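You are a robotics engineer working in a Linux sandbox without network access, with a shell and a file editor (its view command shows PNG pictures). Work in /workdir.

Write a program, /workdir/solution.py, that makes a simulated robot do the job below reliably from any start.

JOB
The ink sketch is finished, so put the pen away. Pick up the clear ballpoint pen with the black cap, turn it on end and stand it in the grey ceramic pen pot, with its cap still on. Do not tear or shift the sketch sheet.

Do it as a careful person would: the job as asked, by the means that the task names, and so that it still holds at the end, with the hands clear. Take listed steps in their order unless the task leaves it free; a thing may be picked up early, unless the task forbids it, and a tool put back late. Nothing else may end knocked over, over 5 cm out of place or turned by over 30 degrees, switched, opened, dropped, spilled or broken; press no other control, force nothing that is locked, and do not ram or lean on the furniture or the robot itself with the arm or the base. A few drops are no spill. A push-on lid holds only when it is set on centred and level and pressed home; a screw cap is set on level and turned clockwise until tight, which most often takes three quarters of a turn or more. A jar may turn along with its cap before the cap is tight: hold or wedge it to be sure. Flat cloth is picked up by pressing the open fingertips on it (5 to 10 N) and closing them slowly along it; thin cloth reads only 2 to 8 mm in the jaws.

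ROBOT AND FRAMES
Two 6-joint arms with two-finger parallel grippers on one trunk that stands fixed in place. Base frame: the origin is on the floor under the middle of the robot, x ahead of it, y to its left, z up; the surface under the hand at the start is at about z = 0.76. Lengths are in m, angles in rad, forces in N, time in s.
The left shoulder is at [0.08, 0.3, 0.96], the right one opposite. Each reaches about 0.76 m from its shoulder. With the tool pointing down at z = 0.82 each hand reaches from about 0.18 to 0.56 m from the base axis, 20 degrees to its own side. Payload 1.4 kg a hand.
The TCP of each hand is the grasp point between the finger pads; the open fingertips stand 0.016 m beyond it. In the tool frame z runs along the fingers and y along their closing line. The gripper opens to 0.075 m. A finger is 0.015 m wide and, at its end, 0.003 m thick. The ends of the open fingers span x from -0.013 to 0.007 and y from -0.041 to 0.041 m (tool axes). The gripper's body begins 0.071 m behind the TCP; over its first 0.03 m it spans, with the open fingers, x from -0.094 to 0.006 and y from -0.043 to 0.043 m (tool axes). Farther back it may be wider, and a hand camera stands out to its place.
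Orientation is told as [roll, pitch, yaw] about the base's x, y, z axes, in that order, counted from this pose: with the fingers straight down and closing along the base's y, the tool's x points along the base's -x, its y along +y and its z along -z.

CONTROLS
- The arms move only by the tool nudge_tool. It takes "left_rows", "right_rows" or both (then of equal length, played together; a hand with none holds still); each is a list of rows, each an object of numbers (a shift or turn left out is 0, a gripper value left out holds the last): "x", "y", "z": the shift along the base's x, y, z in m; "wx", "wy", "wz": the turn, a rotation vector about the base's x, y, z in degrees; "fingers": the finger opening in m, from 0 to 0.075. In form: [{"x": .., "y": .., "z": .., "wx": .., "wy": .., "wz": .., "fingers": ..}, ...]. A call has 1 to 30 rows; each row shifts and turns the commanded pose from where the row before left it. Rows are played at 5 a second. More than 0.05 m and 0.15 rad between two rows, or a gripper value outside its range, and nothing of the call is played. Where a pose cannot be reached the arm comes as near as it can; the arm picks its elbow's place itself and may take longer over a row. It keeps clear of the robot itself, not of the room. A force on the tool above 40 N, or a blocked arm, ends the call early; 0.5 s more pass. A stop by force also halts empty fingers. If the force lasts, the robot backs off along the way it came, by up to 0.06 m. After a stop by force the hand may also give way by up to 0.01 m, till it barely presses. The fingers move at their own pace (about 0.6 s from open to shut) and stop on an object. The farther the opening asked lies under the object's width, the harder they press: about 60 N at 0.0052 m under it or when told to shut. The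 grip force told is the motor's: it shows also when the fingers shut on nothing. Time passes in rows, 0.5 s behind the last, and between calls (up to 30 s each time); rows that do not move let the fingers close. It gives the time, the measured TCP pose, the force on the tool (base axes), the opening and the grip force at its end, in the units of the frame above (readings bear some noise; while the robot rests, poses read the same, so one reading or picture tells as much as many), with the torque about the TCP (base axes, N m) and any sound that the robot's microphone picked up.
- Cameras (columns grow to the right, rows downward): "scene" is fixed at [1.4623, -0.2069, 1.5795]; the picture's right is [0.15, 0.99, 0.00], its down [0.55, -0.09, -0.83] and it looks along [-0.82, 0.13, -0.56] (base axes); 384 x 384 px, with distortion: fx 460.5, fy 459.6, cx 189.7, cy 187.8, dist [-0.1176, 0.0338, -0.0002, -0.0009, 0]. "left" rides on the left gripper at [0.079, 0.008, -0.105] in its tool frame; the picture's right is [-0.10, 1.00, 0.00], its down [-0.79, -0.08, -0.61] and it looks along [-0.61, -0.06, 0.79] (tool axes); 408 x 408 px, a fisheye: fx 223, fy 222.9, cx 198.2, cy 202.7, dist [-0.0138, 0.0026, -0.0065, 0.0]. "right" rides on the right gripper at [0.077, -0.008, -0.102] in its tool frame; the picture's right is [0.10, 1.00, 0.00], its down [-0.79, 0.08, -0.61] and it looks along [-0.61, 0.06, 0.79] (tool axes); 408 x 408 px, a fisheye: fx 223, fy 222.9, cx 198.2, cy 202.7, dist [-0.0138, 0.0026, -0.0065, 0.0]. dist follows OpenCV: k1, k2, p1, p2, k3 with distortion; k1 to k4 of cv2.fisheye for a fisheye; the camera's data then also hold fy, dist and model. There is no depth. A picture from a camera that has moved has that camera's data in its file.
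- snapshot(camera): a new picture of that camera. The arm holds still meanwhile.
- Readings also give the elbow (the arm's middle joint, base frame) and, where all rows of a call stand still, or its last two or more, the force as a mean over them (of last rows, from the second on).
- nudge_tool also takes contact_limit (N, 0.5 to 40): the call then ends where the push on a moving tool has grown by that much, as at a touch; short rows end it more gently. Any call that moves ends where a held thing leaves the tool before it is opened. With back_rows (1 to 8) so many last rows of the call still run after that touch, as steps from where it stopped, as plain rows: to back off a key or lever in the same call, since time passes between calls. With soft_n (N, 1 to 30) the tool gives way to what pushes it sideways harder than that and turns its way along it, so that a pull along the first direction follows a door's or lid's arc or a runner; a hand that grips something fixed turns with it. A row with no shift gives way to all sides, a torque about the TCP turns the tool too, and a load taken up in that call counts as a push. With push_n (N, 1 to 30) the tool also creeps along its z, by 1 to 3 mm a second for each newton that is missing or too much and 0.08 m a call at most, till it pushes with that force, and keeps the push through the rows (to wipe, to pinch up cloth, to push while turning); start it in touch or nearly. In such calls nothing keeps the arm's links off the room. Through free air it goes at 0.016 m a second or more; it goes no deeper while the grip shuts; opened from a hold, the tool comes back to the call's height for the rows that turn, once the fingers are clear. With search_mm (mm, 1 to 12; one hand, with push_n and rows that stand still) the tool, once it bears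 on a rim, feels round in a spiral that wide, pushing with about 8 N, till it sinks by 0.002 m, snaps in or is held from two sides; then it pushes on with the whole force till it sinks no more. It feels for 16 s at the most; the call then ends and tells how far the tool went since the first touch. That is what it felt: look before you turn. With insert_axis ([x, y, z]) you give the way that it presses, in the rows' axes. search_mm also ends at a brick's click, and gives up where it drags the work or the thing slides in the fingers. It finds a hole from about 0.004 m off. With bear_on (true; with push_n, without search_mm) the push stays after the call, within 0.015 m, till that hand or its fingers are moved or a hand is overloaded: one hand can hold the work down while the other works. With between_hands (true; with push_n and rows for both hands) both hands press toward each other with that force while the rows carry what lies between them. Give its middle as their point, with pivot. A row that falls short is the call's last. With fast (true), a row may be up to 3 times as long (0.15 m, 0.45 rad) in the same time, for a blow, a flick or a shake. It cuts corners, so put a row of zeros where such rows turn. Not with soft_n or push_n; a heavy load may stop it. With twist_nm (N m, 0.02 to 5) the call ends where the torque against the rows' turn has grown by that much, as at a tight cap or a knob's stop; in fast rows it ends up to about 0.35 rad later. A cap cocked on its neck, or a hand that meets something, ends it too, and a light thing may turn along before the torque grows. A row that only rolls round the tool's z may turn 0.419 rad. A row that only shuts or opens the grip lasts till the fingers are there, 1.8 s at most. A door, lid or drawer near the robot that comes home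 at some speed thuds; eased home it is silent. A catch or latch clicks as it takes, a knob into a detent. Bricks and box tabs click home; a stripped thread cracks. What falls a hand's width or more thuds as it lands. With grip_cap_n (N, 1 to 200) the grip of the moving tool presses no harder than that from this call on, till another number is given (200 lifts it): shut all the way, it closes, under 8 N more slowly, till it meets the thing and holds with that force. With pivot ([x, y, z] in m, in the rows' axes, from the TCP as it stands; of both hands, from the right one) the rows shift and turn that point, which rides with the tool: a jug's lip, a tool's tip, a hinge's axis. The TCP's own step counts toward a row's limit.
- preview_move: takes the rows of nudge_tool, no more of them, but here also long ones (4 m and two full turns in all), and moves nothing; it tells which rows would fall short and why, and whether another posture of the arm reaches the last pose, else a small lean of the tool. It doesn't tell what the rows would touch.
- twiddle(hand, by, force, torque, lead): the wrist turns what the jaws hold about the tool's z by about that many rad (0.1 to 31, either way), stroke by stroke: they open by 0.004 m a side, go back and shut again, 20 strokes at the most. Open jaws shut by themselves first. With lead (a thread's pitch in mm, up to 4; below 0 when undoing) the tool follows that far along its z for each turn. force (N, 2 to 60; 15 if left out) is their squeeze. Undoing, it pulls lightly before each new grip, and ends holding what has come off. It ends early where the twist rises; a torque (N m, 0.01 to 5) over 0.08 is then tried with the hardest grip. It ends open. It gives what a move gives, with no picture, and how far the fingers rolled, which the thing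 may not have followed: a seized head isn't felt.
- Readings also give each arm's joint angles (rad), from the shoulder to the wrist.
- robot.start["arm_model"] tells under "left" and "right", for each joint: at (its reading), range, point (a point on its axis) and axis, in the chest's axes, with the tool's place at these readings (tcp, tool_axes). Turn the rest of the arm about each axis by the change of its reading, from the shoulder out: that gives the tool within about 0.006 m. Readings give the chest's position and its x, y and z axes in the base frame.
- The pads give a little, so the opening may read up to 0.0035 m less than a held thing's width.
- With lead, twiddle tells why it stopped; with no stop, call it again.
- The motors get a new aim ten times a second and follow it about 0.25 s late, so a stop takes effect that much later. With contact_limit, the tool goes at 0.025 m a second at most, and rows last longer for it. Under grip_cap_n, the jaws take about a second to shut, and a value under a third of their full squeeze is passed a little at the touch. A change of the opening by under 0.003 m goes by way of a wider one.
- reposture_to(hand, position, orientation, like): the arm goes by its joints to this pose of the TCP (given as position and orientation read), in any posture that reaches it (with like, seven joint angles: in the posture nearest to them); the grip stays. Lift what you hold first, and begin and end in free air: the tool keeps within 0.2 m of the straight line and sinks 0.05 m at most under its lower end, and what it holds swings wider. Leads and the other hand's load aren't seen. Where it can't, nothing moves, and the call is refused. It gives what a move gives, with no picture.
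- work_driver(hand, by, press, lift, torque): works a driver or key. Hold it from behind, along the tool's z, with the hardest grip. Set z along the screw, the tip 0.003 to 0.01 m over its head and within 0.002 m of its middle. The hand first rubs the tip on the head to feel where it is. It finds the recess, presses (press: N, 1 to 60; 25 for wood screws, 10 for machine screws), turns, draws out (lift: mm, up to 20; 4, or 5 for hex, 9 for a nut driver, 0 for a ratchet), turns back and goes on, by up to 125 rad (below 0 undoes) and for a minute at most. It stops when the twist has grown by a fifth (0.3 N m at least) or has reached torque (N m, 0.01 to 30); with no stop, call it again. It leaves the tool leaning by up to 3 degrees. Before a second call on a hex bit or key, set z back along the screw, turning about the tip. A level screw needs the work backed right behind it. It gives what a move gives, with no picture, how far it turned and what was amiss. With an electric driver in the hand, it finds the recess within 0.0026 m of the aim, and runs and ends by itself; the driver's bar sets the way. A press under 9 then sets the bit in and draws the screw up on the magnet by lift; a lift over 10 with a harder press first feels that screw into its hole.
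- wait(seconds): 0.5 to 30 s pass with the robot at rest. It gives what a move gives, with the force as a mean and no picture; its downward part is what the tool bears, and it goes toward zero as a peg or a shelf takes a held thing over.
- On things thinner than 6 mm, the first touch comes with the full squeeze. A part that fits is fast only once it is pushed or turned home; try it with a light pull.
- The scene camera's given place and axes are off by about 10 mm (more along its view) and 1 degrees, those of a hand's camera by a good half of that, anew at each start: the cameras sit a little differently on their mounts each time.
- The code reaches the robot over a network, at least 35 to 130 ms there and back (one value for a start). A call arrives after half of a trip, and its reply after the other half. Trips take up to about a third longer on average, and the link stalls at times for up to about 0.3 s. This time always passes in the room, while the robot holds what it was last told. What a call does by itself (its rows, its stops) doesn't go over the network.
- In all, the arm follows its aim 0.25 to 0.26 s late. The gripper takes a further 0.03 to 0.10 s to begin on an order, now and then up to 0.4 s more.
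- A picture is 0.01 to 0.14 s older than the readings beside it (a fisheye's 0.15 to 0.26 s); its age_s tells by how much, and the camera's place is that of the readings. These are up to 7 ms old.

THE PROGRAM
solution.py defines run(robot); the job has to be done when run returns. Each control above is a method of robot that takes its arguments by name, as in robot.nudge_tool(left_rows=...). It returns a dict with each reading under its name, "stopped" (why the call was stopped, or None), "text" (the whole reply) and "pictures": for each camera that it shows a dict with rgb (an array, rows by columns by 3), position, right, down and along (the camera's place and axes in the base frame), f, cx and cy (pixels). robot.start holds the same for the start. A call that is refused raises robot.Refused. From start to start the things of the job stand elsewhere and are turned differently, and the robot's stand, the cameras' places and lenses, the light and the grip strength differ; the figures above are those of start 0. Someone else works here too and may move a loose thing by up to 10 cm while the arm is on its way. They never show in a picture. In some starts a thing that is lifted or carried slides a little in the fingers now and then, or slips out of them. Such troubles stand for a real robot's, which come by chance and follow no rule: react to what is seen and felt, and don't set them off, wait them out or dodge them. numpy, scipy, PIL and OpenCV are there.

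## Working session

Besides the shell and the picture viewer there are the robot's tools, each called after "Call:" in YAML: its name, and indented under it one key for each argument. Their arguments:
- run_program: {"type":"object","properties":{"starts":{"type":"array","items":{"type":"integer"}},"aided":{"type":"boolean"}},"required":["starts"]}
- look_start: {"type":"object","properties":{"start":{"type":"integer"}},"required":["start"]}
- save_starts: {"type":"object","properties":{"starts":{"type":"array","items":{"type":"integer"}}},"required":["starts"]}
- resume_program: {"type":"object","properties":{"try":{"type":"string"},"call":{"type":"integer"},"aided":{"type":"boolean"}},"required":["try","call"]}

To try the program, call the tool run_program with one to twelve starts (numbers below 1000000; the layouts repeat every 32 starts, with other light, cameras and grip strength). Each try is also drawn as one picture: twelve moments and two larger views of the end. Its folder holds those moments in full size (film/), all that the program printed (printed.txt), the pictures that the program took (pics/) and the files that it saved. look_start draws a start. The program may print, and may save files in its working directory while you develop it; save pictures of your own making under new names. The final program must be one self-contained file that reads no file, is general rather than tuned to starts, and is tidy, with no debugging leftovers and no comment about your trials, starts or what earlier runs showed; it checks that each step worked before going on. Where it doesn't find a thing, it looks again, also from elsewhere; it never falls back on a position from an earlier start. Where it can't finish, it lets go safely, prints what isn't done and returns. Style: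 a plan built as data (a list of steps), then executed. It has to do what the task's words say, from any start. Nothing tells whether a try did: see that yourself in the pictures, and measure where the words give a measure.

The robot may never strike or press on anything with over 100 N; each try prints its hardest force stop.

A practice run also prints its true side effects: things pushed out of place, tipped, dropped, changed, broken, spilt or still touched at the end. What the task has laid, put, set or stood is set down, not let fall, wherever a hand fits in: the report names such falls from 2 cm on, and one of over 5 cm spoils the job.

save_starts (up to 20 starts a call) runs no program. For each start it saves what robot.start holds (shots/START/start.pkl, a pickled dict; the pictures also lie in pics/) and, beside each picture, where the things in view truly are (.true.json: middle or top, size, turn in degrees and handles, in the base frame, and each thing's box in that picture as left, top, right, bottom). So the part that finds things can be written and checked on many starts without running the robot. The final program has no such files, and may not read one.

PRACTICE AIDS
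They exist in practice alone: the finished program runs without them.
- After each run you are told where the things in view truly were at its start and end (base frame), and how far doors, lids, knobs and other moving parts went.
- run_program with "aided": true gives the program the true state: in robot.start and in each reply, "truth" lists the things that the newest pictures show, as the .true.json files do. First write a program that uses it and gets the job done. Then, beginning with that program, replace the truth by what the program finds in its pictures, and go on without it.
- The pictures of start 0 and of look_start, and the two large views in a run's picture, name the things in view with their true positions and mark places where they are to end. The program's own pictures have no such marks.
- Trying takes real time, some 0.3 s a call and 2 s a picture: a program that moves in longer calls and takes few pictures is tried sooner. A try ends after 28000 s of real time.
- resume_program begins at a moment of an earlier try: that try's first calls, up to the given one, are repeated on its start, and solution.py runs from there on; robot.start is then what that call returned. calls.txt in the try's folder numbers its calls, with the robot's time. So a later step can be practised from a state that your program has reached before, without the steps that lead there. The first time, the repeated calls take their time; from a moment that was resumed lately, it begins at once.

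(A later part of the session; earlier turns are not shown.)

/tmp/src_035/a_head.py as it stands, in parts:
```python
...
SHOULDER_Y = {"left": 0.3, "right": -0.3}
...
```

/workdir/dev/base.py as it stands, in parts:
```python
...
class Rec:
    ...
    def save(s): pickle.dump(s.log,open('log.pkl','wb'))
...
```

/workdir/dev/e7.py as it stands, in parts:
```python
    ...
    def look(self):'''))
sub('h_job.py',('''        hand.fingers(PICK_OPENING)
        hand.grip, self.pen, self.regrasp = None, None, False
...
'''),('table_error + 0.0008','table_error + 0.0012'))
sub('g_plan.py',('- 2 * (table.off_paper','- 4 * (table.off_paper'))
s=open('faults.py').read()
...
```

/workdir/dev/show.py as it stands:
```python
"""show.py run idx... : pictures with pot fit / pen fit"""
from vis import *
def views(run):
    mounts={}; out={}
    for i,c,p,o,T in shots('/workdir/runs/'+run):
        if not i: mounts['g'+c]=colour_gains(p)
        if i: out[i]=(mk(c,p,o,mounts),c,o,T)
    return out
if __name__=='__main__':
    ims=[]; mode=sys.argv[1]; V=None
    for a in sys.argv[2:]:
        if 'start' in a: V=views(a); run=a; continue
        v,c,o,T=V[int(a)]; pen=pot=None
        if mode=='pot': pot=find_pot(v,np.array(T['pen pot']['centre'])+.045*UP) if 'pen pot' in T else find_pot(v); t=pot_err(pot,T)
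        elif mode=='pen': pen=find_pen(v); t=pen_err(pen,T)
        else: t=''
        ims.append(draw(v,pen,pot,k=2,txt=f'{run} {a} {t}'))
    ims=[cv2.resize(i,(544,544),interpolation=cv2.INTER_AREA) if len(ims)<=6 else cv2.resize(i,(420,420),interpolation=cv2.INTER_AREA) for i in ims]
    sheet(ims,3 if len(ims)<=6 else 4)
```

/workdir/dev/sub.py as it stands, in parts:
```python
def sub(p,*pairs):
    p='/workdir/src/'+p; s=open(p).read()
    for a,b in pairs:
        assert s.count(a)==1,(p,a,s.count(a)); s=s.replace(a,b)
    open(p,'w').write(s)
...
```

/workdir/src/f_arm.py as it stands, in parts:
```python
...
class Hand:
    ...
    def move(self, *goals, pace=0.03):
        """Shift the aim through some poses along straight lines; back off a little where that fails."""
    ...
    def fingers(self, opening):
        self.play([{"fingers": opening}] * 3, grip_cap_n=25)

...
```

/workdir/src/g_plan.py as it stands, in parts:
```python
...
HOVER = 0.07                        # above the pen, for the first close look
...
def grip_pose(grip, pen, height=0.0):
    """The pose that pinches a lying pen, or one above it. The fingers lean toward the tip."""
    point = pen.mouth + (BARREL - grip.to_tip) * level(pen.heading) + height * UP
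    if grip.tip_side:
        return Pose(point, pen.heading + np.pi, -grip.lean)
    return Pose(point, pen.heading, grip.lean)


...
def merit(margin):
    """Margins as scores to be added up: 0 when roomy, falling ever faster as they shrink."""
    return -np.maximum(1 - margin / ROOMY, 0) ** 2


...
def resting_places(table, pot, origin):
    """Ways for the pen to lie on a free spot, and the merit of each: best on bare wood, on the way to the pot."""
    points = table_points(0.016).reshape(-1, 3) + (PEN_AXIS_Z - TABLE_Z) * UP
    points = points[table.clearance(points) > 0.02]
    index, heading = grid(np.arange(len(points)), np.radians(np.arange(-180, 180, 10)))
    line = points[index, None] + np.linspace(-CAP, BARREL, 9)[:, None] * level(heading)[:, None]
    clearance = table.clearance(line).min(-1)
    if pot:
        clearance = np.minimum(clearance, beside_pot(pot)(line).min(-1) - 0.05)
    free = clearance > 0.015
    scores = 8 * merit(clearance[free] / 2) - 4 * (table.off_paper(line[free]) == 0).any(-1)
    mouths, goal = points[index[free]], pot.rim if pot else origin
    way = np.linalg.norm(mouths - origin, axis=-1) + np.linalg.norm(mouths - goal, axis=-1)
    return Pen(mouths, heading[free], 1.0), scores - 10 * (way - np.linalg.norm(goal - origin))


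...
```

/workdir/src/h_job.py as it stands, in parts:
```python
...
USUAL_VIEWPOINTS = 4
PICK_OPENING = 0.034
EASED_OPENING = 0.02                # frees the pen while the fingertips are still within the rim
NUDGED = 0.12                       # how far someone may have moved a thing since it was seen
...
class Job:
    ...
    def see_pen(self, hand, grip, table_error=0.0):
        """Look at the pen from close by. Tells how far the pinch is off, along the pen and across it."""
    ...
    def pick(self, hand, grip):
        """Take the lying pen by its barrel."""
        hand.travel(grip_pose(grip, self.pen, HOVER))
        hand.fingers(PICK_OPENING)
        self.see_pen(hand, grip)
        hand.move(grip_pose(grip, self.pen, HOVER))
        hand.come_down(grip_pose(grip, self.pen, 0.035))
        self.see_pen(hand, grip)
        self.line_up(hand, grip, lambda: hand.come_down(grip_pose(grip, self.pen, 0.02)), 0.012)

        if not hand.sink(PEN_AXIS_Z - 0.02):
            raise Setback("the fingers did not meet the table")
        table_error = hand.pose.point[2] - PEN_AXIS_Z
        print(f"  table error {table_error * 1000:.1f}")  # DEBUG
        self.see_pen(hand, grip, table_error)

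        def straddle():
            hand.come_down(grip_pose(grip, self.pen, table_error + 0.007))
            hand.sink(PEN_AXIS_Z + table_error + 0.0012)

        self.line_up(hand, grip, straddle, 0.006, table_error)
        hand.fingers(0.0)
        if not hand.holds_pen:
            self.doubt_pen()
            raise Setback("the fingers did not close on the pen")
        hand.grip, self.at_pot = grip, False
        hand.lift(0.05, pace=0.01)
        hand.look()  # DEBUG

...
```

```bash
cd /workdir/runs; for s in 333076 333012 333029 333044; do echo == $s; cut -c1-230 039_start$s/notes.txt; done; cat ../dev/calls.py
```

```text
== 333076
[10] pick: left hand
[10]    {'grip': Grip(to_tip=0.09, tip_side=False, lean=np.float64(-0.5235987755982988))}
[13]   pen seen [0.205 0.405 0.765] -17 s 0.95 off [-15. -15.  71.]
[17]   pen seen [0.208 0.404 0.765] -17 s 1.00 off [-1.  0. 31.]
[21]   pen seen [0.208 0.404 0.765] -16 s 1.00 off [-0. -0. 21.]
[33]   table error 8.6
[34]   pen seen [0.212 0.404 0.765] -16 s 0.95 off [-5.  1.  9.]
[42]   pen seen [0.212 0.403 0.765] -16 s 0.94 off [-1.  0.  9.]
[45] lay: left hand
[45]    {'place': Pen(mouth=array([0.464, 0.472, 0.765]), heading=np.float64(2.0943951023931953), score=1.0)}
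[48] setback: the left hand did not finish its move (stopped in row 2 (left hand): the arm was blocked; the commanded pose is now the measured one)
[49] lay: left hand
[49]    {'place': Pen(mouth=array([0.368, 0.28 , 0.765]), heading=np.float64(2.0943951023931953), score=1.0)}
[67]   lay error 3.8
[71] pick: left hand
[71]    {'grip': Grip(to_tip=0.09, tip_side=True, lean=np.float64(0.3490658503988659))}
[75]   pen seen [0.35  0.283 0.765] 118 s 1.00 off [12. -3. 75.]
[79]   pen seen [0.352 0.284 0.765] 119 s 0.96 off [-0. -1. 33.]
[83]   pen seen [0.355 0.28  0.765] 119 s 0.80 off [-2.  3. 20.]
[96]   table error 2.9
[97]   pen seen [0.355 0.28  0.765] 118 s 0.90 off [-3.  3.  3.]
[104]   pen seen [0.355 0.279 0.765] 118 s 0.73 off [-1.  3.  4.]
[107] stand: left hand
[107]    {}
[109]   pot seen (array([0.538, 0.022, 0.838]), 0.87)
[112]   pot seen (array([0.545, 0.019, 0.834]), 0.75)
[128]   pot seen (array([0.546, 0.024, 0.839]), 0.76)
[128]   enters: inside 0.54 (11) before -0.05 (2) off -0.0010
[128]   entry blocked False off [ -0.  -5. -17.]
[133]   enters: inside 0.58 (7) before -0.03 (25) off -0.0015
[153]   floor [ 2. -7. -3.]
[162] confirm: left hand
[162]    {}
[164]   standing (0.75, np.float64(1.0))
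[164] park: left hand
[164]    {}
[165] the pen stands in the pot
== 333012
[10] pick: left hand
[10]    {'grip': Grip(to_tip=0.09, tip_side=False, lean=np.float64(-0.5235987755982988))}
[13] setback: the pen is not where it was seen
[31] pick: left hand
[31]    {'grip': Grip(to_tip=0.065, tip_side=False, lean=np.float64(-0.17453292519943295))}
[34]   pen seen [0.207 0.394 0.765] -16 s 1.00 off [ 8. -2. 73.]
[38]   pen seen [0.209 0.397 0.765] -16 s 1.00 off [ 1. -3. 33.]
[42]   pen seen [0.209 0.398 0.765] -16 s 1.00 off [-1. -2. 20.]
[56]   table error 2.3
[57]   pen seen [0.211 0.399 0.765] -15 s 1.00 off [-2. -3.  2.]
[65]   pen seen [0.211 0.398 0.765] -15 s 0.97 off [0. 2. 4.]
[68] lay: left hand
[68]    {'place': Pen(mouth=array([0.448, 0.104, 0.765]), heading=np.float64(0.8726646259971648), score=1.0)}
[88]   lay error 2.0
[94] pick: left hand
[94]    {'grip': Grip(to_tip=0.09, tip_side=True, lean=np.float64(0.3490658503988659))}
[98]   pen seen [0.434 0.109 0.765] 50 s 1.00 off [14. -8. 75.]
[102]   pen seen [0.437 0.112 0.765] 50 s 1.00 off [-1. -3. 36.]
[106]   pen seen [0.438 0.111 0.765] 51 s 1.00 off [-1. -1. 19.]
[122]   table error -4.4
[123]   pen seen [0.434 0.112 0.765] 48 s 0.77 off [ 1. -1. -4.]
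[131]   pen seen [0.434 0.112 0.765] 48 s 0.73 off [-0.  0. -3.]
[134] stand: left hand
[134]    {}
[136]   pot seen (array([0.531, 0.019, 0.847]), 0.99)
[138]   pot seen (array([0.536, 0.017, 0.838]), 0.87)
[141]   pot seen (array([0.543, 0.016, 0.834]), 0.74)
[157]   pot seen (array([0.546, 0.021, 0.837]), 0.74)
[157]   enters: inside 0.57 (10) before -0.01 (5) off 0.0005
[157]   entry blocked False off [ -4.  -5. -16.]
[164]   enters: inside 0.56 (7) before -0.02 (27) off 0.0000
[181]   floor [-1. -7.  1.]
[191] confirm: left hand
[191]    {}
[193]   standing (0.71, np.float64(1.0))
[193] park: left hand
[193]    {}
[194] the pen stands in the pot
== 333029
[10] pick: left hand
[10]    {'grip': Grip(to_tip=0.09, tip_side=False, lean=np.float64(0.17453292519943295))}
[13] setback: the pen does not lie as planned
[13] pick: left hand
[13]    {'grip': Grip(to_tip=0.04, tip_side=False, lean=np.float64(0.0))}
[16]   pen seen [0.208 0.417 0.765] -27 s 1.00 off [ 2. -9. 73.]
[20]   pen seen [0.211 0.415 0.765] -26 s 1.00 off [-1.  1. 33.]
[24]   pen seen [0.213 0.414 0.765] -26 s 1.00 off [-3.  1. 20.]
[39]   table error 0.5
[40]   pen seen [0.215 0.414 0.765] -26 s 1.00 off [-5.  1.  1.]
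[48]   pen seen [0.216 0.414 0.765] -26 s 1.00 off [-0. -0.  1.]
[51] lay: left hand
[51]    {'place': Pen(mouth=array([0.432, 0.12 , 0.765]), heading=np.float64(0.6981317007977318), score=1.0)}
[72]   lay error -1.4
[80] pick: left hand
[80]    {'grip': Grip(to_tip=0.09, tip_side=True, lean=np.float64(0.3490658503988659))}
[84]   pen seen [0.432 0.123 0.765] 40 s 1.00 off [-7. -1. 76.]
[88]   pen seen [0.434 0.121 0.765] 40 s 1.00 off [-1.  1. 36.]
[92]   pen seen [0.432 0.116 0.765] 40 s 1.00 off [ 3.  4. 20.]
[106]   table error 1.4
[107]   pen seen [0.435 0.115 0.765] 41 s 1.00 off [1. 4. 1.]
[115]   pen seen [0.434 0.113 0.765] 41 s 0.90 off [3. 3. 3.]
[118] stand: left hand
[118]    {}
[120]   pot seen (array([0.553, 0.028, 0.837]), 0.87)
[123]   pot seen (array([0.56 , 0.024, 0.832]), 0.74)
[139]   pot seen (array([0.558, 0.022, 0.837]), 0.72)
[139]   enters: inside 0.60 (7) before -0.03 (9) off -0.0010
[139]   entry blocked False off [  2.   2. -17.]
[144]   enters: inside 0.58 (5) before -0.03 (29) off -0.0005
[164]   floor [ 5.  0. -5.]
[173] confirm: left hand
[173]    {}
[175]   standing (0.73, np.float64(1.0))
[175] park: left hand
[175]    {}
[176] the pen stands in the pot
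== 333044
[10] pick: left hand
[10]    {'grip': Grip(to_tip=0.04, tip_side=False, lean=np.float64(-0.17453292519943295))}
[13]   pen seen [0.203 0.397 0.765] -17 s 0.91 off [-12. -10.  69.]
[17]   pen seen [0.201 0.399 0.765] -16 s 0.98 off [ 4. -4. 32.]
[21]   pen seen [0.204 0.398 0.765] -16 s 1.00 off [-3.  0. 21.]
[35]   table error 2.2
[36]   pen seen [0.207 0.399 0.765] -16 s 1.00 off [-5. -0.  2.]
[43]   pen seen [0.207 0.399 0.765] -16 s 1.00 off [-0.  1.  4.]
[46] lay: left hand
[46]    {'place': Pen(mouth=array([0.48 , 0.136, 0.765]), heading=np.float64(-2.0943951023931953), score=1.0)}
[67]   lay error -1.1
[76] pick: left hand
[76]    {'grip': Grip(to_tip=0.09, tip_side=True, lean=np.float64(0.3490658503988659))}
[80]   pen seen [0.481 0.125 0.765] -120 s 1.00 off [-9.  9. 74.]
[84]   pen seen [0.483 0.123 0.765] -120 s 1.00 off [ 2.  4. 36.]
[88]   pen seen [0.487 0.128 0.765] -120 s 1.00 off [-3. -4. 19.]
[101]   table error 4.8
[102]   pen seen [0.485 0.126 0.765] -120 s 1.00 off [-4. -2.  5.]
[109]   pen seen [0.486 0.127 0.765] -120 s 1.00 off [-4. -3.  5.]
[112] stand: left hand
[112]    {}
[114]   pot seen (array([0.533, 0.022, 0.842]), 0.98)
[116]   pot seen (array([0.535, 0.02 , 0.836]), 0.85)
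[119]   pot seen (array([0.543, 0.017, 0.832]), 0.72)
[135]   pot seen (array([0.545, 0.021, 0.837]), 0.71)
[135]   enters: inside 0.62 (8) before -0.01 (10) off 0.0010
[135]   entry blocked False off [ -2.  -6. -18.]
[139]   enters: inside 0.50 (5) before -0.05 (28) off 0.0010
[159]   floor [ 0. -7. -2.]
[169] confirm: left hand
[169]    {}
[171]   standing (0.71, np.float64(1.0))
[171] park: left hand
[171]    {}
[172] the pen stands in the pot
import sys,pickle,numpy as np
sys.path.insert(0,'/workdir/dev')
from vis import *
L=pickle.load(open(f'/workdir/runs/{sys.argv[1]}/log.pkl','rb')); a,b=(int(sys.argv[2]),int(sys.argv[3])) if len(sys.argv)>2 else (0,999)
cmd={h:np.array(L[0][2][h+'_position']) for h in('left','right')}
for i,(n,k,o) in enumerate(L):
    if n=='nudge_tool':
        h='left' if 'left_rows' in k else 'right'; R=k[h+'_rows']
        cmd[h]=cmd[h]+np.array([[r.get(c,0) for c in 'xyz'] for r in R]).sum(0)
        t,A,w=rd(o,h); yaw=azimuth(A[:,1])-np.pi/2; pit=np.arctan2(A[:,2]@level(yaw),-A[2,2])
        if a<=i<=b: print(i,h[0],len(R),'t%.0f'%o['time'],'p',(t+PINCH*A[:,2]).round(4),'y%.0f p%.0f'%(np.degrees(wrap(yaw)),np.degrees(pit)),'err',((t-cmd[h])*1e3).round(1),'w',w,'F',o[h+'_force'],o['stopped'] or '', 'm%.3f'%reach_margin(h,Pose(t+PINCH*A[:,2],yaw,pit)), *[x for x in o['text'].split('\n') if 'short' in x or 'reach' in x or 'sound' in x or 'hear' in x])
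        if o['stopped']: cmd[h]=t
    elif a<=i<=b and n!='start':
        T={t['name']:t for t in o.get('truth',[])}
        print(i,n,k,*[(T[x]['centre']) for x in('ballpoint pen','pen cap','pen pot') if x in T])
```

```bash
cd /workdir/dev; python calls.py 039_start333076 43 56 | cut -c1-260; python show.py none 039_start333076 46 47 48 49 50 51 2>&1 | tail -1; python - <<'E'
from show import *
print(list(views('039_start333076').keys()))
E
```

```text
43 l 3 t61 p [0.2455 0.3931 0.7739] y-16 p-30 err [ 1.2 -0.3  1.8] w 0.0065 F [0.6, -0.2, 1.4]  m0.048
44 l 7 t63 p [0.2421 0.392  0.8182] y-16 p-30 err [-2.2 -1.4 -4. ] w 0.0065 F [-0.1, -0.2, -1.9]  m0.055
45 snapshot {'camera': 'left'}
46 l 30 t70 p [0.4436 0.4994 0.8892] y120 p-24 err [-2.3 -3.8  2.7] w 0.0065 F [-2.8, -2.9, -0.8]  m0.034
47 l 3 t71 p [0.4468 0.5006 0.879 ] y120 p-25 err [ 1.3 -3.5 44.5] w 0.0065 F [-0.6, -0.8, -0.4] stopped in row 2 (left hand): the arm was blocked; the commanded pose is now the measured one m0.037
48 l 5 t73 p [0.3945 0.4743 0.8934] y100 p-18 err [ 1.3  2.5 -2.8] w 0.0065 F [3.2, 3.5, 0.7]  m0.028
49 l 3 t74 p [0.3945 0.4743 0.8934] y100 p-18 err [ 1.3  2.5 -2.8] w 0.0065 F [3.2, 3.1, -0.2]  m0.028
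50 l 11 t77 p [0.3511 0.3132 0.8394] y120 p-30 err [1.  2.  4.3] w 0.0065 F [0.1, 1.7, 1.8]  m0.055
51 snapshot {'camera': 'left'}
52 l 2 t78 p [0.351  0.3137 0.8157] y120 p-30 err [0.9 2.5 3.6] w 0.0065 F [-0.6, 0.7, 1.4]  m0.055
53 l 8 t80 p [0.3516 0.3137 0.7844] y120 p-30 err [1.5 2.5 2.3] w 0.0065 F [1.0, 1.2, 0.7]  m0.055
54 l 2 t81 p [0.3518 0.3139 0.7842] y120 p-30 err [1.7 2.7 4.1] w 0.0065 F [0.2, 2.0, 1.4]  m0.055
55 l 2 t82 p [0.3521 0.3136 0.7823] y120 p-30 err [2.  2.4 4.2] w 0.0065 F [-0.7, 0.4, 1.4]  m0.055
56 l 2 t83 p [0.3515 0.3131 0.7799] y120 p-30 err [1.4 1.9 3.8] w 0.0065 F [0.5, 0.5, 1.2]  m0.055
KeyError: 46
[3, 5, 8, 10, 13, 17, 21, 34, 42, 45, 51, 71, 75, 79, 83, 97, 104, 107, 109, 112, 128, 133, 154, 164]
```

View /workdir/runs/039_start333076/film.png

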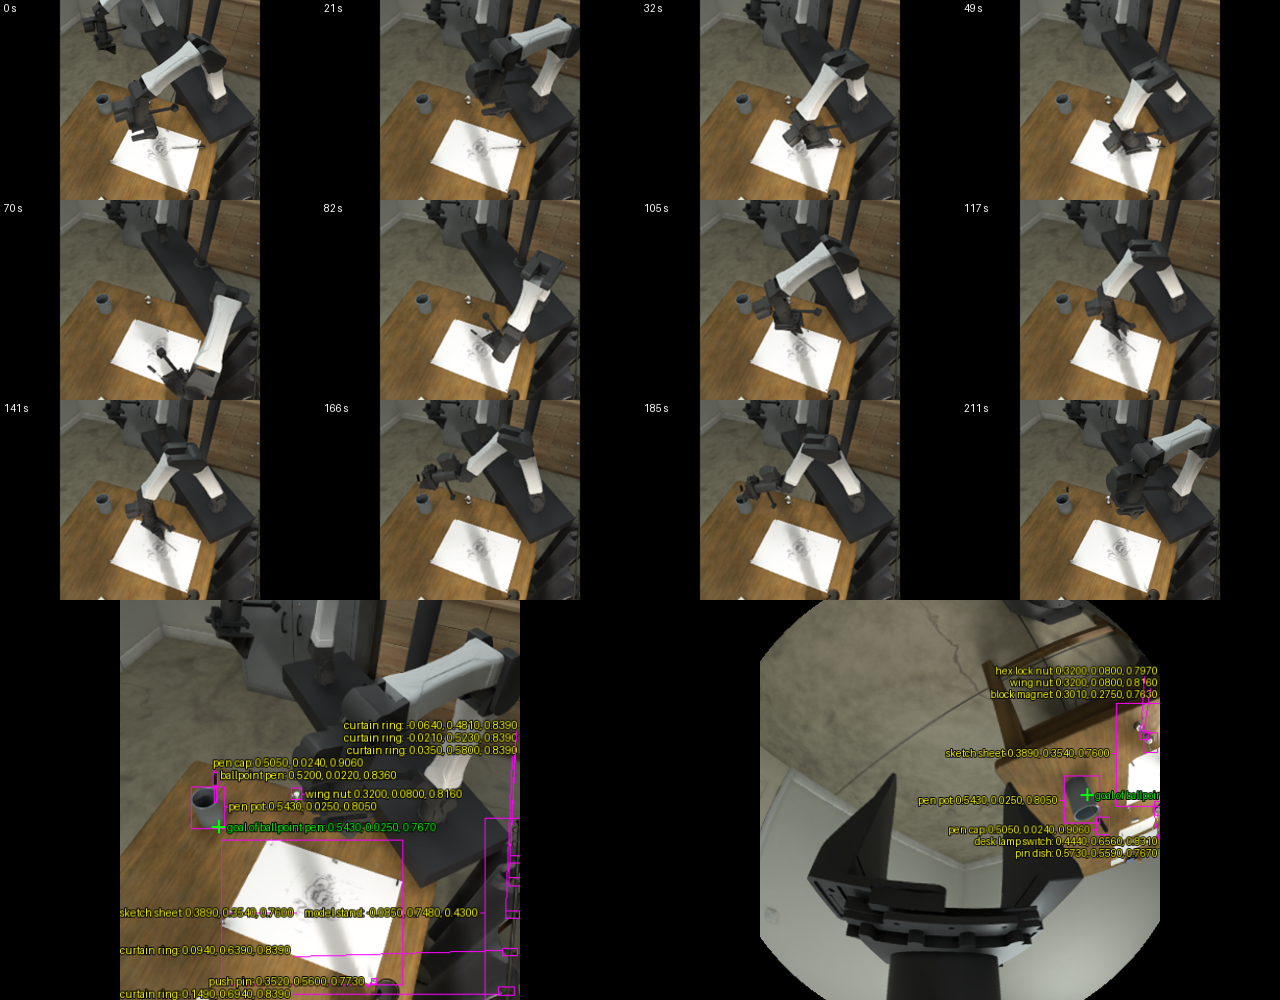

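```bash
cd /workdir/dev; python show.py none 039_start333076 8 10 13 45 51 71; cp h.png h1.png; cat t_map.py; python t_map.py 039_start333076 039_start333044 039_start333012
```

```text
from show import *
def cell(table,p): return tuple(map(int,((np.asarray(p)-table.origin)[1::-1]/table.STEP).round()))
def mapim(table,views,pen=None,place=None,T=None):
    P=table_points(table.STEP); best=np.full(P.shape[:2],9.); im=np.zeros(P.shape,np.uint8)
    for v in views:
        c=np.stack([v.sample(v.rgb[...,k].astype(np.float32),P) for k in range(3)],-1); d=np.linalg.norm(P-v.place,axis=-1)
        m=np.isfinite(c[...,0])&(d<np.minimum(best,.6)); best[m]=d[m]; im[m]=c[m]
    im2=im.copy(); z=table.clearance(P)==0; im2[z]=im2[z]//2+np.uint8([100,0,0]); im2[table.headroom(P)==0]=(0,0,255)
    z=table.off_paper(P)==0; im2[z]=im2[z]//2+np.uint8([0,80,80])
    for p,col in((pen,(0,255,0)),(place,(255,0,255))):
        if p is not None: cv2.line(im2,cell(table,p.mouth-CAP*level(p.heading)),cell(table,p.mouth+BARREL*level(p.heading)),col)
    for t in (T or {}).values():
        if 'magnet' in t['name'] or 'nut' in t['name']: cv2.circle(im2,cell(table,t['centre']),1,(255,255,0),-1)
    return cv2.resize(np.vstack([im[::-1,::-1][50:],im2[::-1,::-1][50:]]),None,fx=1.6,fy=1.6)
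def survey(r):
    V=views(r); first=int(__import__('re').search(r'\[(\d+)\] pick',open(f'/workdir/runs/{r}/notes.txt').read()).group(1)); vs=[x[0] for i,x in V.items() if i<=first]
    pens=[(p.score-np.linalg.norm(p.mouth-v.place),p) for v in vs for p in [find_pen(v)] if p]
    pots=[(p.score-np.linalg.norm(p.rim-v.place),p) for v in vs for p in [find_pot(v)] if p]
    if os.environ.get('TR'): print(r,[(round(t,2),p.mouth[:2].round(2)) for t,p in pens],[round(t,2) for t,p in pots])
    return vs,max(pens,key=lambda s:s[0])[1],max(pots,key=lambda s:s[0])[1],list(V.values())[2][3]
if __name__=='__main__':
  ims=[]
  for r in sys.argv[1:]:
    vs,pen,pot,T=survey(r)
    table=TableMap([vs[:2],vs[2:]],pen,{'left':[],'right':[]},None); plan=make_plan(pen,pot,table,None,False); pl=plan[1].details.get('place'); print(r,[(s.side[0],g.to_tip,g.tip_side,round(np.degrees(g.lean))) for s in plan[:3] for g in [s.details.get('grip')] if g],pl and (pl.mouth[:2],round(np.degrees(pl.heading)),'clear %.3f'%table.clearance(pl.mouth+np.linspace(-CAP,BARREL,9)[:,None]*level(pl.heading)).min(),'reach',[round(float(reach_margin(s.side,grip_pose(s.details['grip'],pl))),3) for s in (plan[0],plan[2])]))
    ims.append(mapim(table,vs,pen,plan[1].details.get('place'),T))
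  sheet(ims,3)
039_start333076 [('l', 0.09, False, -30), ('l', 0.09, True, 20)] (array([0.464, 0.472]), 120, 'clear 0.043', 'reach', [0.073, 0.072])
039_start333044 [('l', 0.04, False, -10), ('l', 0.09, True, 20)] (array([0.48 , 0.136]), -120, 'clear 0.024', 'reach', [0.075, 0.062])
039_start333012 [('l', 0.09, False, -30), ('l', 0.09, True, 20)] (array([0.48, 0.44]), 130, 'clear 0.043', 'reach', [0.059, 0.051])
```

View /workdir/dev/h1.png

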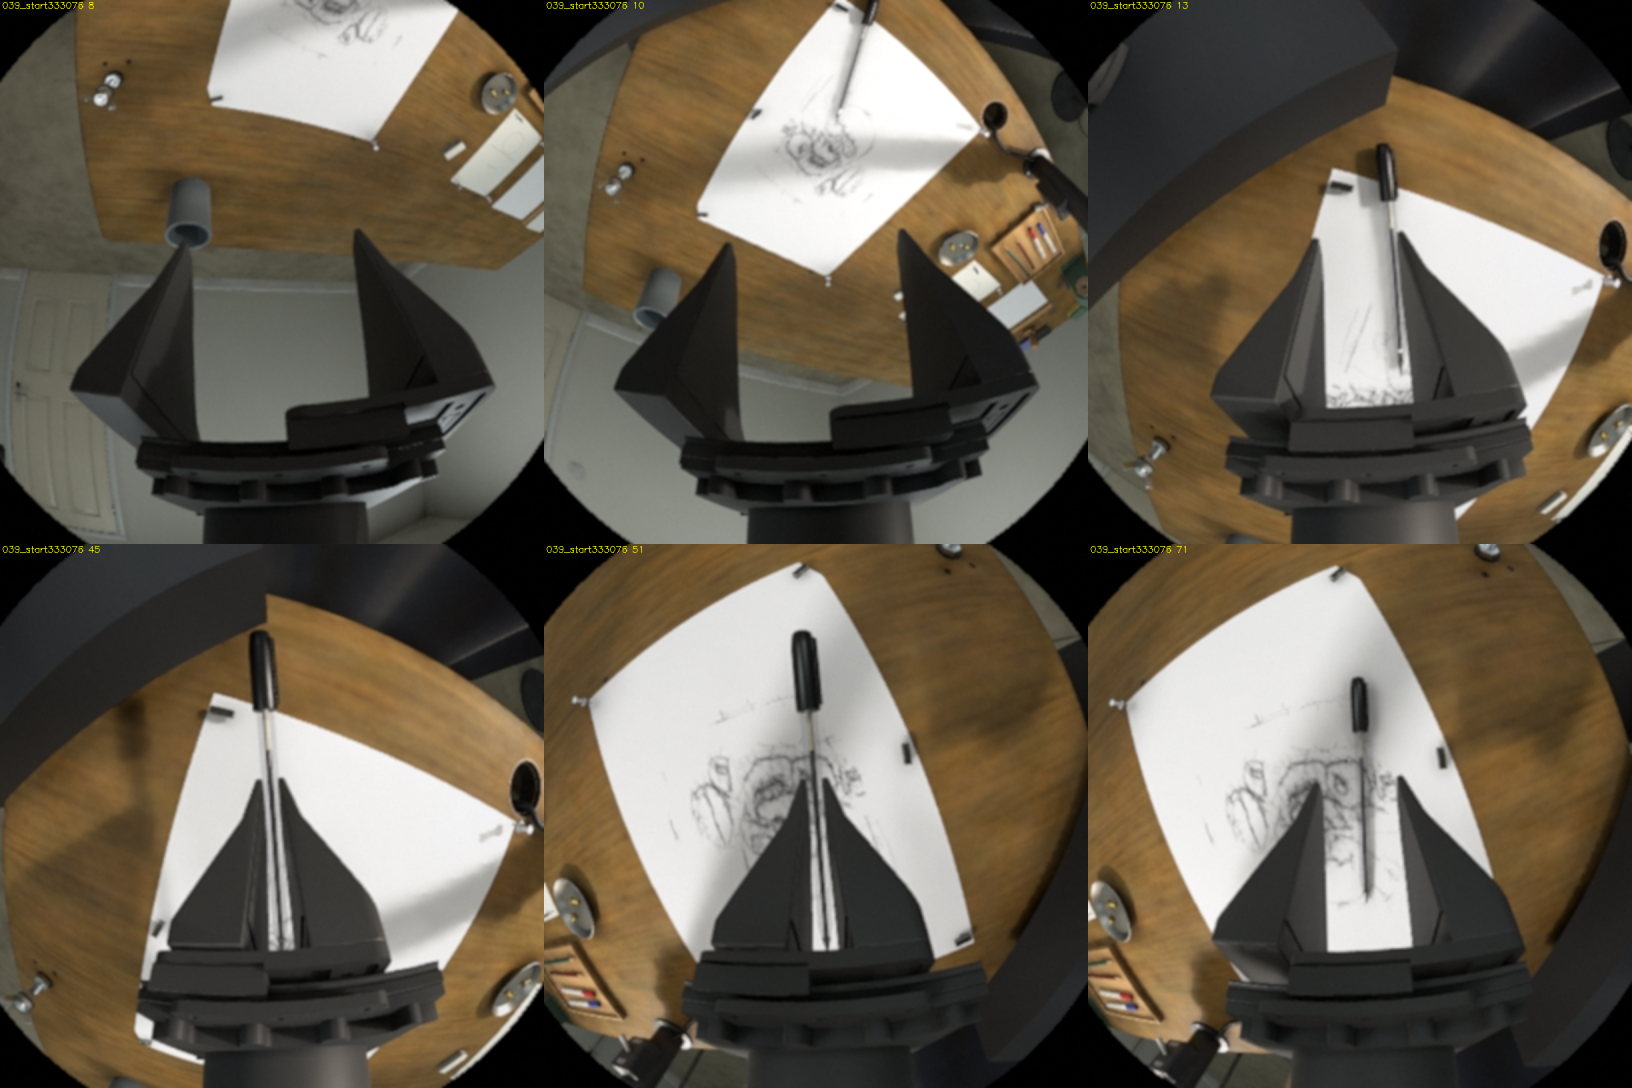

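View /workdir/dev/h.png

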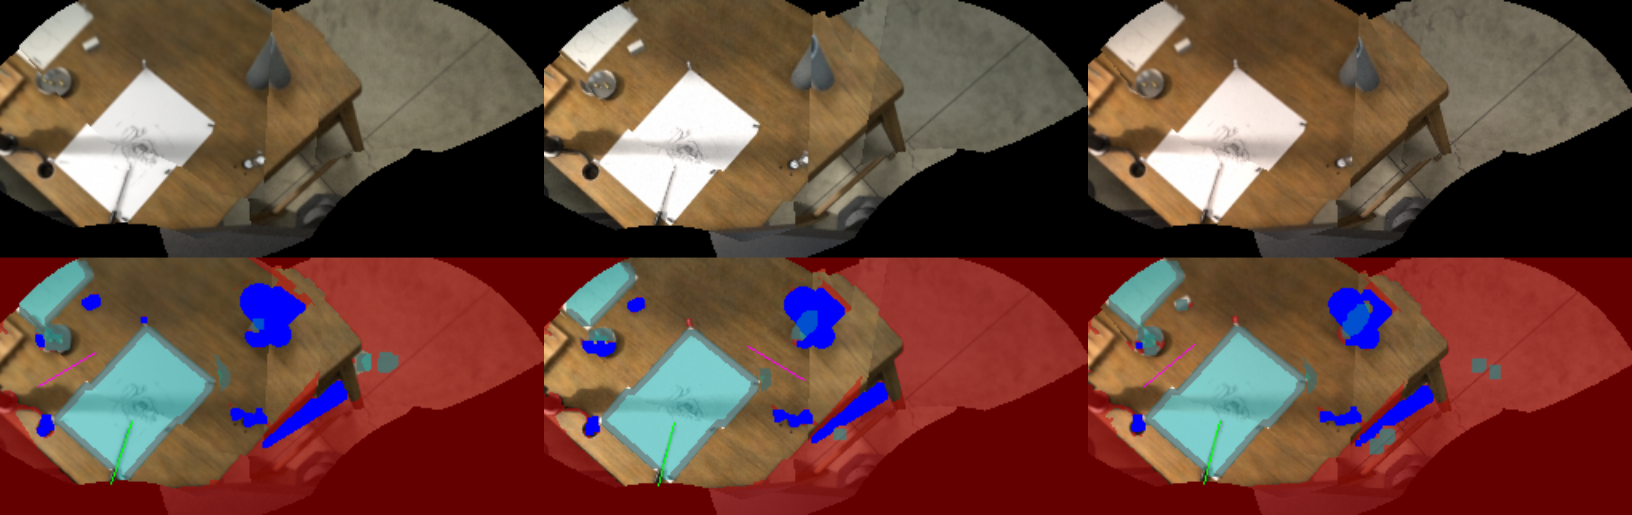

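```bash
cd /workdir/dev; python show.py pen 039_start333012 10 13 039_start333029 10 13 039_start333044 160 171; python calls.py 039_start333044 150 171 | cut -c1-200; python calls.py 039_start333012 8 31 | cut -c1-200
```

```text
150 l 2 t189 p [0.5382 0.0178 0.8455] y-30 p70 err [ 0.3 -0.9  2.7] w 0.0066 F [-1.4, -0.1, 2.0]  m0.088
151 l 2 t190 p [0.538  0.0175 0.8435] y-30 p70 err [ 0.1 -1.2  2.7] w 0.0066 F [-0.2, 0.2, 2.7]  m0.087
152 l 2 t191 p [0.5385 0.0184 0.842 ] y-30 p70 err [ 0.6 -0.3  3.2] w 0.0066 F [-0.9, -0.2, 2.0]  m0.086
153 l 2 t192 p [0.5387 0.0182 0.8406] y-30 p70 err [ 0.8 -0.5  3.8] w 0.0066 F [-0.4, -0.5, 2.0]  m0.086
154 l 2 t193 p [0.5391 0.0181 0.839 ] y-30 p70 err [ 1.1 -0.6  4.1] w 0.0066 F [-0.5, -0.6, 1.8]  m0.084
155 l 2 t194 p [0.5396 0.0178 0.8387] y-30 p71 err [ 1.6 -0.9  5.8] w 0.0066 F [-1.0, -0.4, 3.0]  m0.084
156 l 2 t195 p [0.54   0.0173 0.8385] y-30 p71 err [ 2.  -1.4  7.5] w 0.0066 F [-0.4, -0.2, 2.6]  m0.083
157 l 2 t196 p [0.5411 0.0166 0.8384] y-30 p72 err [ 3.1 -2.   9.3] w 0.0066 F [-2.2, 0.7, 4.5]  m0.080
158 l 2 t197 p [0.5415 0.0165 0.8382] y-30 p72 err [ 3.5 -2.1 11.1] w 0.0066 F [-3.0, 1.3, 4.4]  m0.079
159 l 2 t198 p [0.5414 0.0163 0.8384] y-30 p72 err [ 3.4 -2.3  7.3] w 0.0066 F [-1.2, -0.2, 1.5]  m0.080
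160 snapshot {'camera': 'left'}
161 l 2 t199 p [0.5406 0.0169 0.8388] y-30 p71 err [ 2.6 -1.8  0.4] w 0.0066 F [0.7, -1.0, -2.5]  m0.081
162 l 2 t200 p [0.54   0.0174 0.8389] y-30 p71 err [ 2.  -1.3 -1.4] w 0.0066 F [0.9, -1.2, -2.9]  m0.083
163 l 2 t201 p [0.5397 0.0177 0.839 ] y-30 p71 err [ 1.7 -1.  -3.2] w 0.0066 F [1.1, -1.2, -1.8]  m0.083
164 l 2 t202 p [0.5386 0.0183 0.8391] y-30 p70 err [ 0.7 -0.4 -5. ] w 0.0066 F [1.6, -1.1, -2.8]  m0.086
165 l 2 t203 p [0.5381 0.0188 0.8404] y-30 p70 err [ 0.2  0.1 -5.7] w 0.0066 F [2.3, -2.1, -2.2]  m0.087
166 l 3 t204 p [0.5383 0.0193 0.8411] y-30 p70 err [ 0.4  0.6 -5. ] w 0.0205 F [0.9, -1.0, -2.8]  m0.087
167 l 6 t206 p [0.5362 0.0202 0.8582] y-30 p69 err [-1.7  1.5 -7.8] w 0.0205 F [0.3, -0.6, -2.4]  m0.096
168 l 3 t207 p [0.536  0.0195 0.8583] y-30 p69 err [-1.9  0.8 -7.7] w 0.0334 F [1.8, -1.3, -2.0]  m0.096
169 l 11 t210 p [0.4608 0.0656 0.8986] y-30 p70 err [ 3.8 -0.7 -1.8] w 0.0334 F [3.6, -0.5, -2.2]  m0.092
170 l 6 t212 p [0.453  0.0756 0.922 ] y-30 p71 err [ 3.  -0.4  1.9] w 0.0334 F [-0.2, 0.5, 2.5]  m0.104
171 snapshot {'camera': 'left'}
8 snapshot {'camera': 'left'}
9 l 11 t22 p [0.2997 0.32   1.0094] y0 p6 err [-0.3  0.  -0.6] w 0.0751 F [-3.0, 0.6, -3.0]  m0.018
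10 snapshot {'camera': 'left'}
11 l 13 t27 p [0.2235 0.3703 0.837 ] y-15 p-30 err [-2.8  0.2  2. ] w 0.0751 F [-4.3, 0.5, 0.7]  m0.051
12 l 3 t31 p [0.2248 0.3708 0.8361] y-15 p-30 err [-1.5  0.6  1.1] w 0.034 F [-2.0, -0.1, 0.6]  m0.051
13 snapshot {'camera': 'left'}
14 l 12 t35 p [0.3185 0.3314 0.9974] y0 p10 err [-1.3  1.4 -2.6] w 0.034 F [0.3, 2.1, -0.7]  m0.032
15 r 7 t38 p [ 0.378  -0.2493  1.045 ] y0 p31 err [-1.7  0.7 -4.9] w 0.0751 F [-0.4, -1.2, -2.2]  m0.058
16 snapshot {'camera': 'right'}
17 r 13 t42 p [ 0.3393 -0.1219  1.0303] y35 p12 err [-0.8 -1.9  0.3] w 0.0751 F [-2.7, -1.6, -3.3]  m0.017
18 snapshot {'camera': 'right'}
19 r 14 t48 p [ 0.321  -0.3308  1.0008] y-0 p12 err [ 0.9 -0.7  0.7] w 0.0751 F [-0.8, 1.0, -0.9]  m0.034
20 l 9 t50 p [0.3764 0.2229 1.0283] y-19 p21 err [-3.5  2.9 -1.6] w 0.034 F [-2.7, 0.7, -2.4]  m0.043
21 snapshot {'camera': 'left'}
22 l 10 t54 p [0.2986 0.3196 1.0099] y0 p6 err [-1.3 -0.4 -0.1] w 0.034 F [-2.9, 1.0, -2.5]  m0.017
23 snapshot {'camera': 'left'}
24 l 15 t60 p [0.5192 0.1439 1.0008] y-20 p30 err [-0.8  3.9  0.8] w 0.034 F [-3.8, 1.6, -2.7]  m0.045
25 snapshot {'camera': 'left'}
26 l 11 t63 p [0.3621 0.0796 0.9876] y-50 p10 err [ 2.1 -0.4 -2.4] w 0.034 F [2.4, -1.0, 1.2]  m0.025
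27 snapshot {'camera': 'left'}
28 l 19 t69 p [0.4163 0.358  1.0187] y30 p29 err [-3.6 -1.9 -1.2] w 0.034 F [-3.7, -1.4, -1.8]  m0.063
29 snapshot {'camera': 'left'}
30 l 11 t73 p [0.3234 0.3317 1.0006] y70 p18 err [3.4 1.7 0.6] w 0.034 F [2.6, -0.3, 2.1]  m0.025
31 snapshot {'camera': 'left'}
```

View /workdir/dev/h.png

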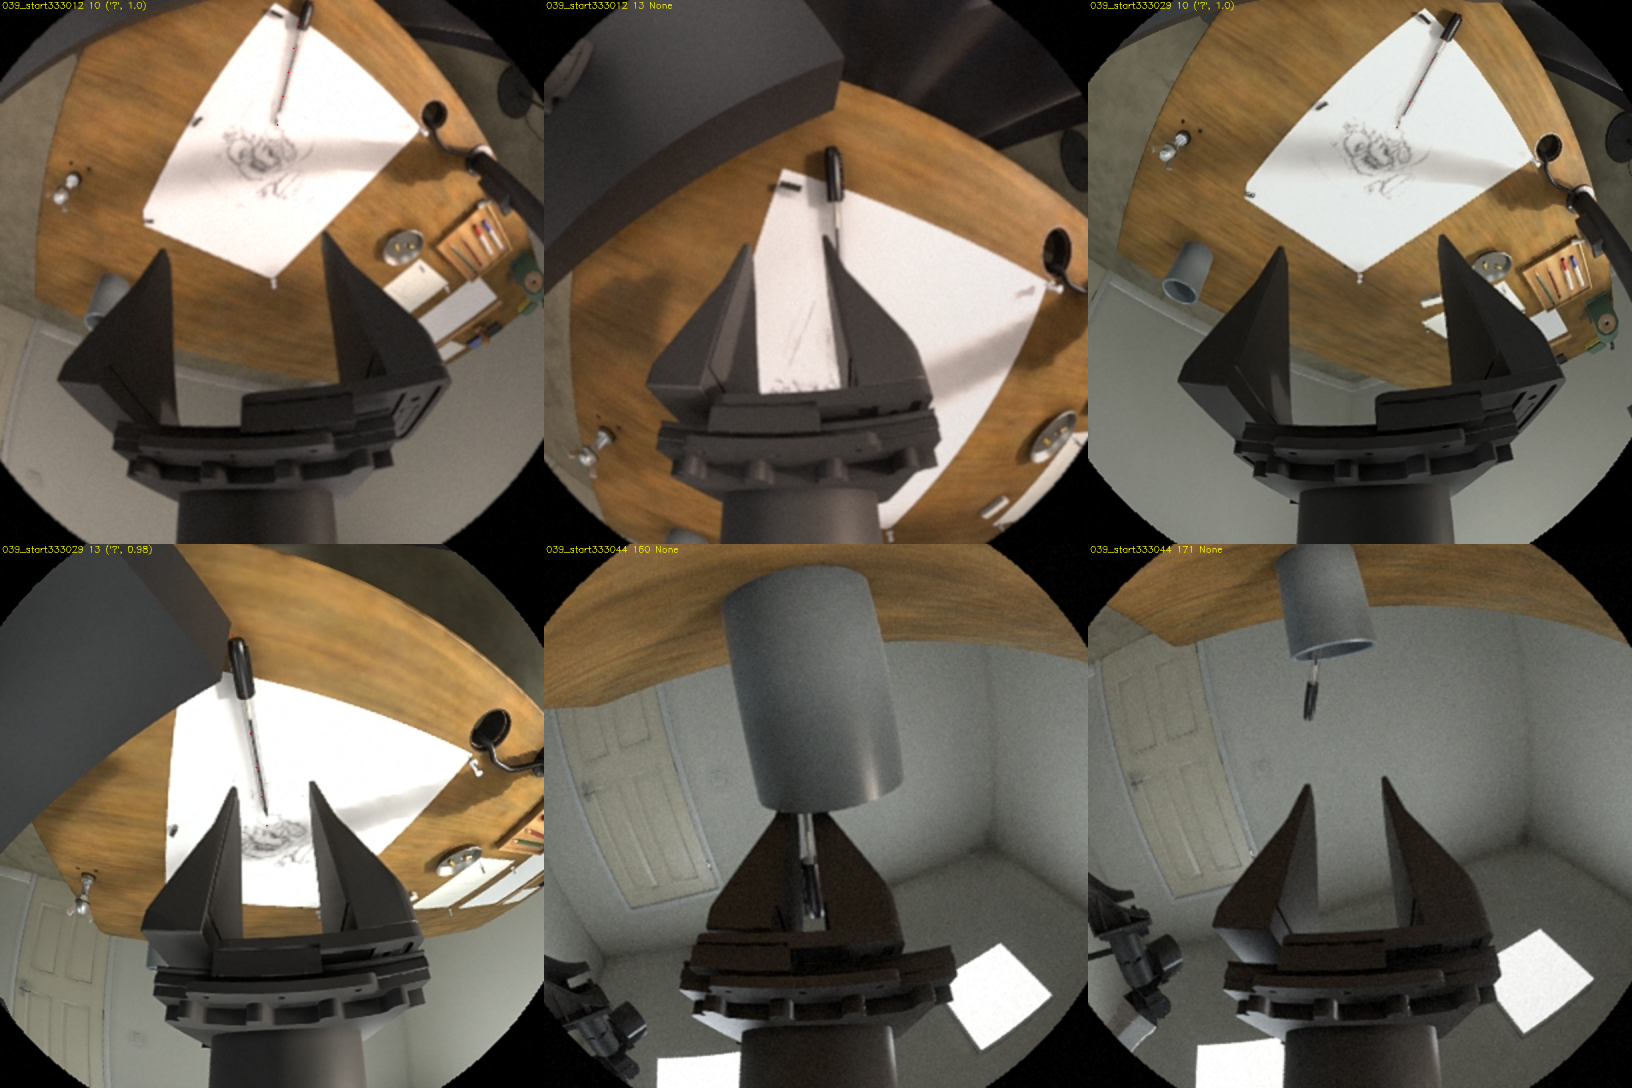

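```bash
cd /workdir/dev; R=$(ls ../runs | grep -E '^(033|034|037|039)_'); python t_map.py $R > /tmp/before.txt 2>&1 &
sleep 3; cd /workdir/dev; python - <<'E'
from sub import sub
sub('h_job.py',
('''        hand.fingers(PICK_OPENING)
        self.see_pen(hand, grip)
        hand.move(grip_pose(grip, self.pen, HOVER))
''','''        hand.fingers(WIDE_OPENING)
        self.see_pen(hand, grip)
        hand.fingers(PICK_OPENING)
        hand.move(grip_pose(grip, self.pen, HOVER))
'''),
('''PICK_OPENING = 0.034
''','''WIDE_OPENING = 0.075
PICK_OPENING = 0.034
'''))
sub('g_plan.py',
('''    """Ways for the pen to lie on a free spot, and the merit of each: best on bare wood, on the way to the pot."""
''','''    """Ways for the pen to lie on a free spot, and the merit of each.

    Best is bare wood on the way to the pot, between the shoulders: tall things farther out are not on the map.
    """
'''),
('''    scores = 8 * merit(clearance[free] / 2) - 4 * (table.off_paper(line[free]) == 0).any(-1)
''','''    outside = np.maximum(np.abs(line[free][..., 1]).max(-1) - SHOULDER_Y["left"], 0)
    scores = 8 * merit(clearance[free] / 2) - 4 * (table.off_paper(line[free]) == 0).any(-1) - 20 * outside
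'''))
E
wait; python t_map.py $R > /tmp/after.txt 2>&1; wc -l /tmp/before.txt /tmp/after.txt; diff /tmp/before.txt /tmp/after.txt | cut -c1-220
```

```text
   40 /tmp/before.txt
   40 /tmp/after.txt
   80 total
21c21
< 034_start764660 [('l', 0.09, False, -30), ('l', 0.09, True, 20)] (array([0.48 , 0.456]), 130, 'clear 0.045', 'reach', [0.063, 0.049])
---
> 034_start764660 [('l', 0.09, False, -30), ('l', 0.09, True, 20)] (array([0.256, 0.2  ]), -90, 'clear 0.031', 'reach', [0.031, 0.031])
33c33
< 039_start333012 [('l', 0.09, False, -30), ('l', 0.09, True, 20)] (array([0.48, 0.44]), 130, 'clear 0.043', 'reach', [0.059, 0.051])
---
> 039_start333012 [('l', 0.065, False, -20), ('l', 0.09, True, 20)] (array([0.256, 0.104]), 90, 'clear 0.031', 'reach', [0.031, 0.031])
40c40
< 039_start333076 [('l', 0.09, False, -30), ('l', 0.09, True, 20)] (array([0.464, 0.472]), 120, 'clear 0.043', 'reach', [0.073, 0.072])
---
> 039_start333076 [('l', 0.09, False, -30), ('l', 0.09, True, 20)] (array([0.256, 0.2  ]), -90, 'clear 0.028', 'reach', [0.031, 0.031])
```

```bash
cd /workdir/dev; python t_map.py 034_start764660 039_start333012 039_start333076; python - <<'E'
from PIL import Image
im=Image.open('/workdir/dev/h.png'); print(im.size)
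W=im.size[0]//3; H=im.size[1]//2
out=Image.new('RGB',(3*540,2*400))
for k in range(3):
  for r in range(2):
    out.paste(im.crop((k*W+110,r*H+90,k*W+110+225,r*H+90+167)).resize((540,400),Image.BICUBIC),(k*540,r*400))
out.save('/workdir/dev/h.png')
E
```

```text
034_start764660 [('l', 0.09, False, -30), ('l', 0.09, True, 20)] (array([0.256, 0.2  ]), -90, 'clear 0.031', 'reach', [0.031, 0.031])
039_start333012 [('l', 0.065, False, -20), ('l', 0.09, True, 20)] (array([0.256, 0.104]), 90, 'clear 0.031', 'reach', [0.031, 0.031])
039_start333076 [('l', 0.09, False, -30), ('l', 0.09, True, 20)] (array([0.256, 0.2  ]), -90, 'clear 0.028', 'reach', [0.031, 0.031])
(1632, 515)
```

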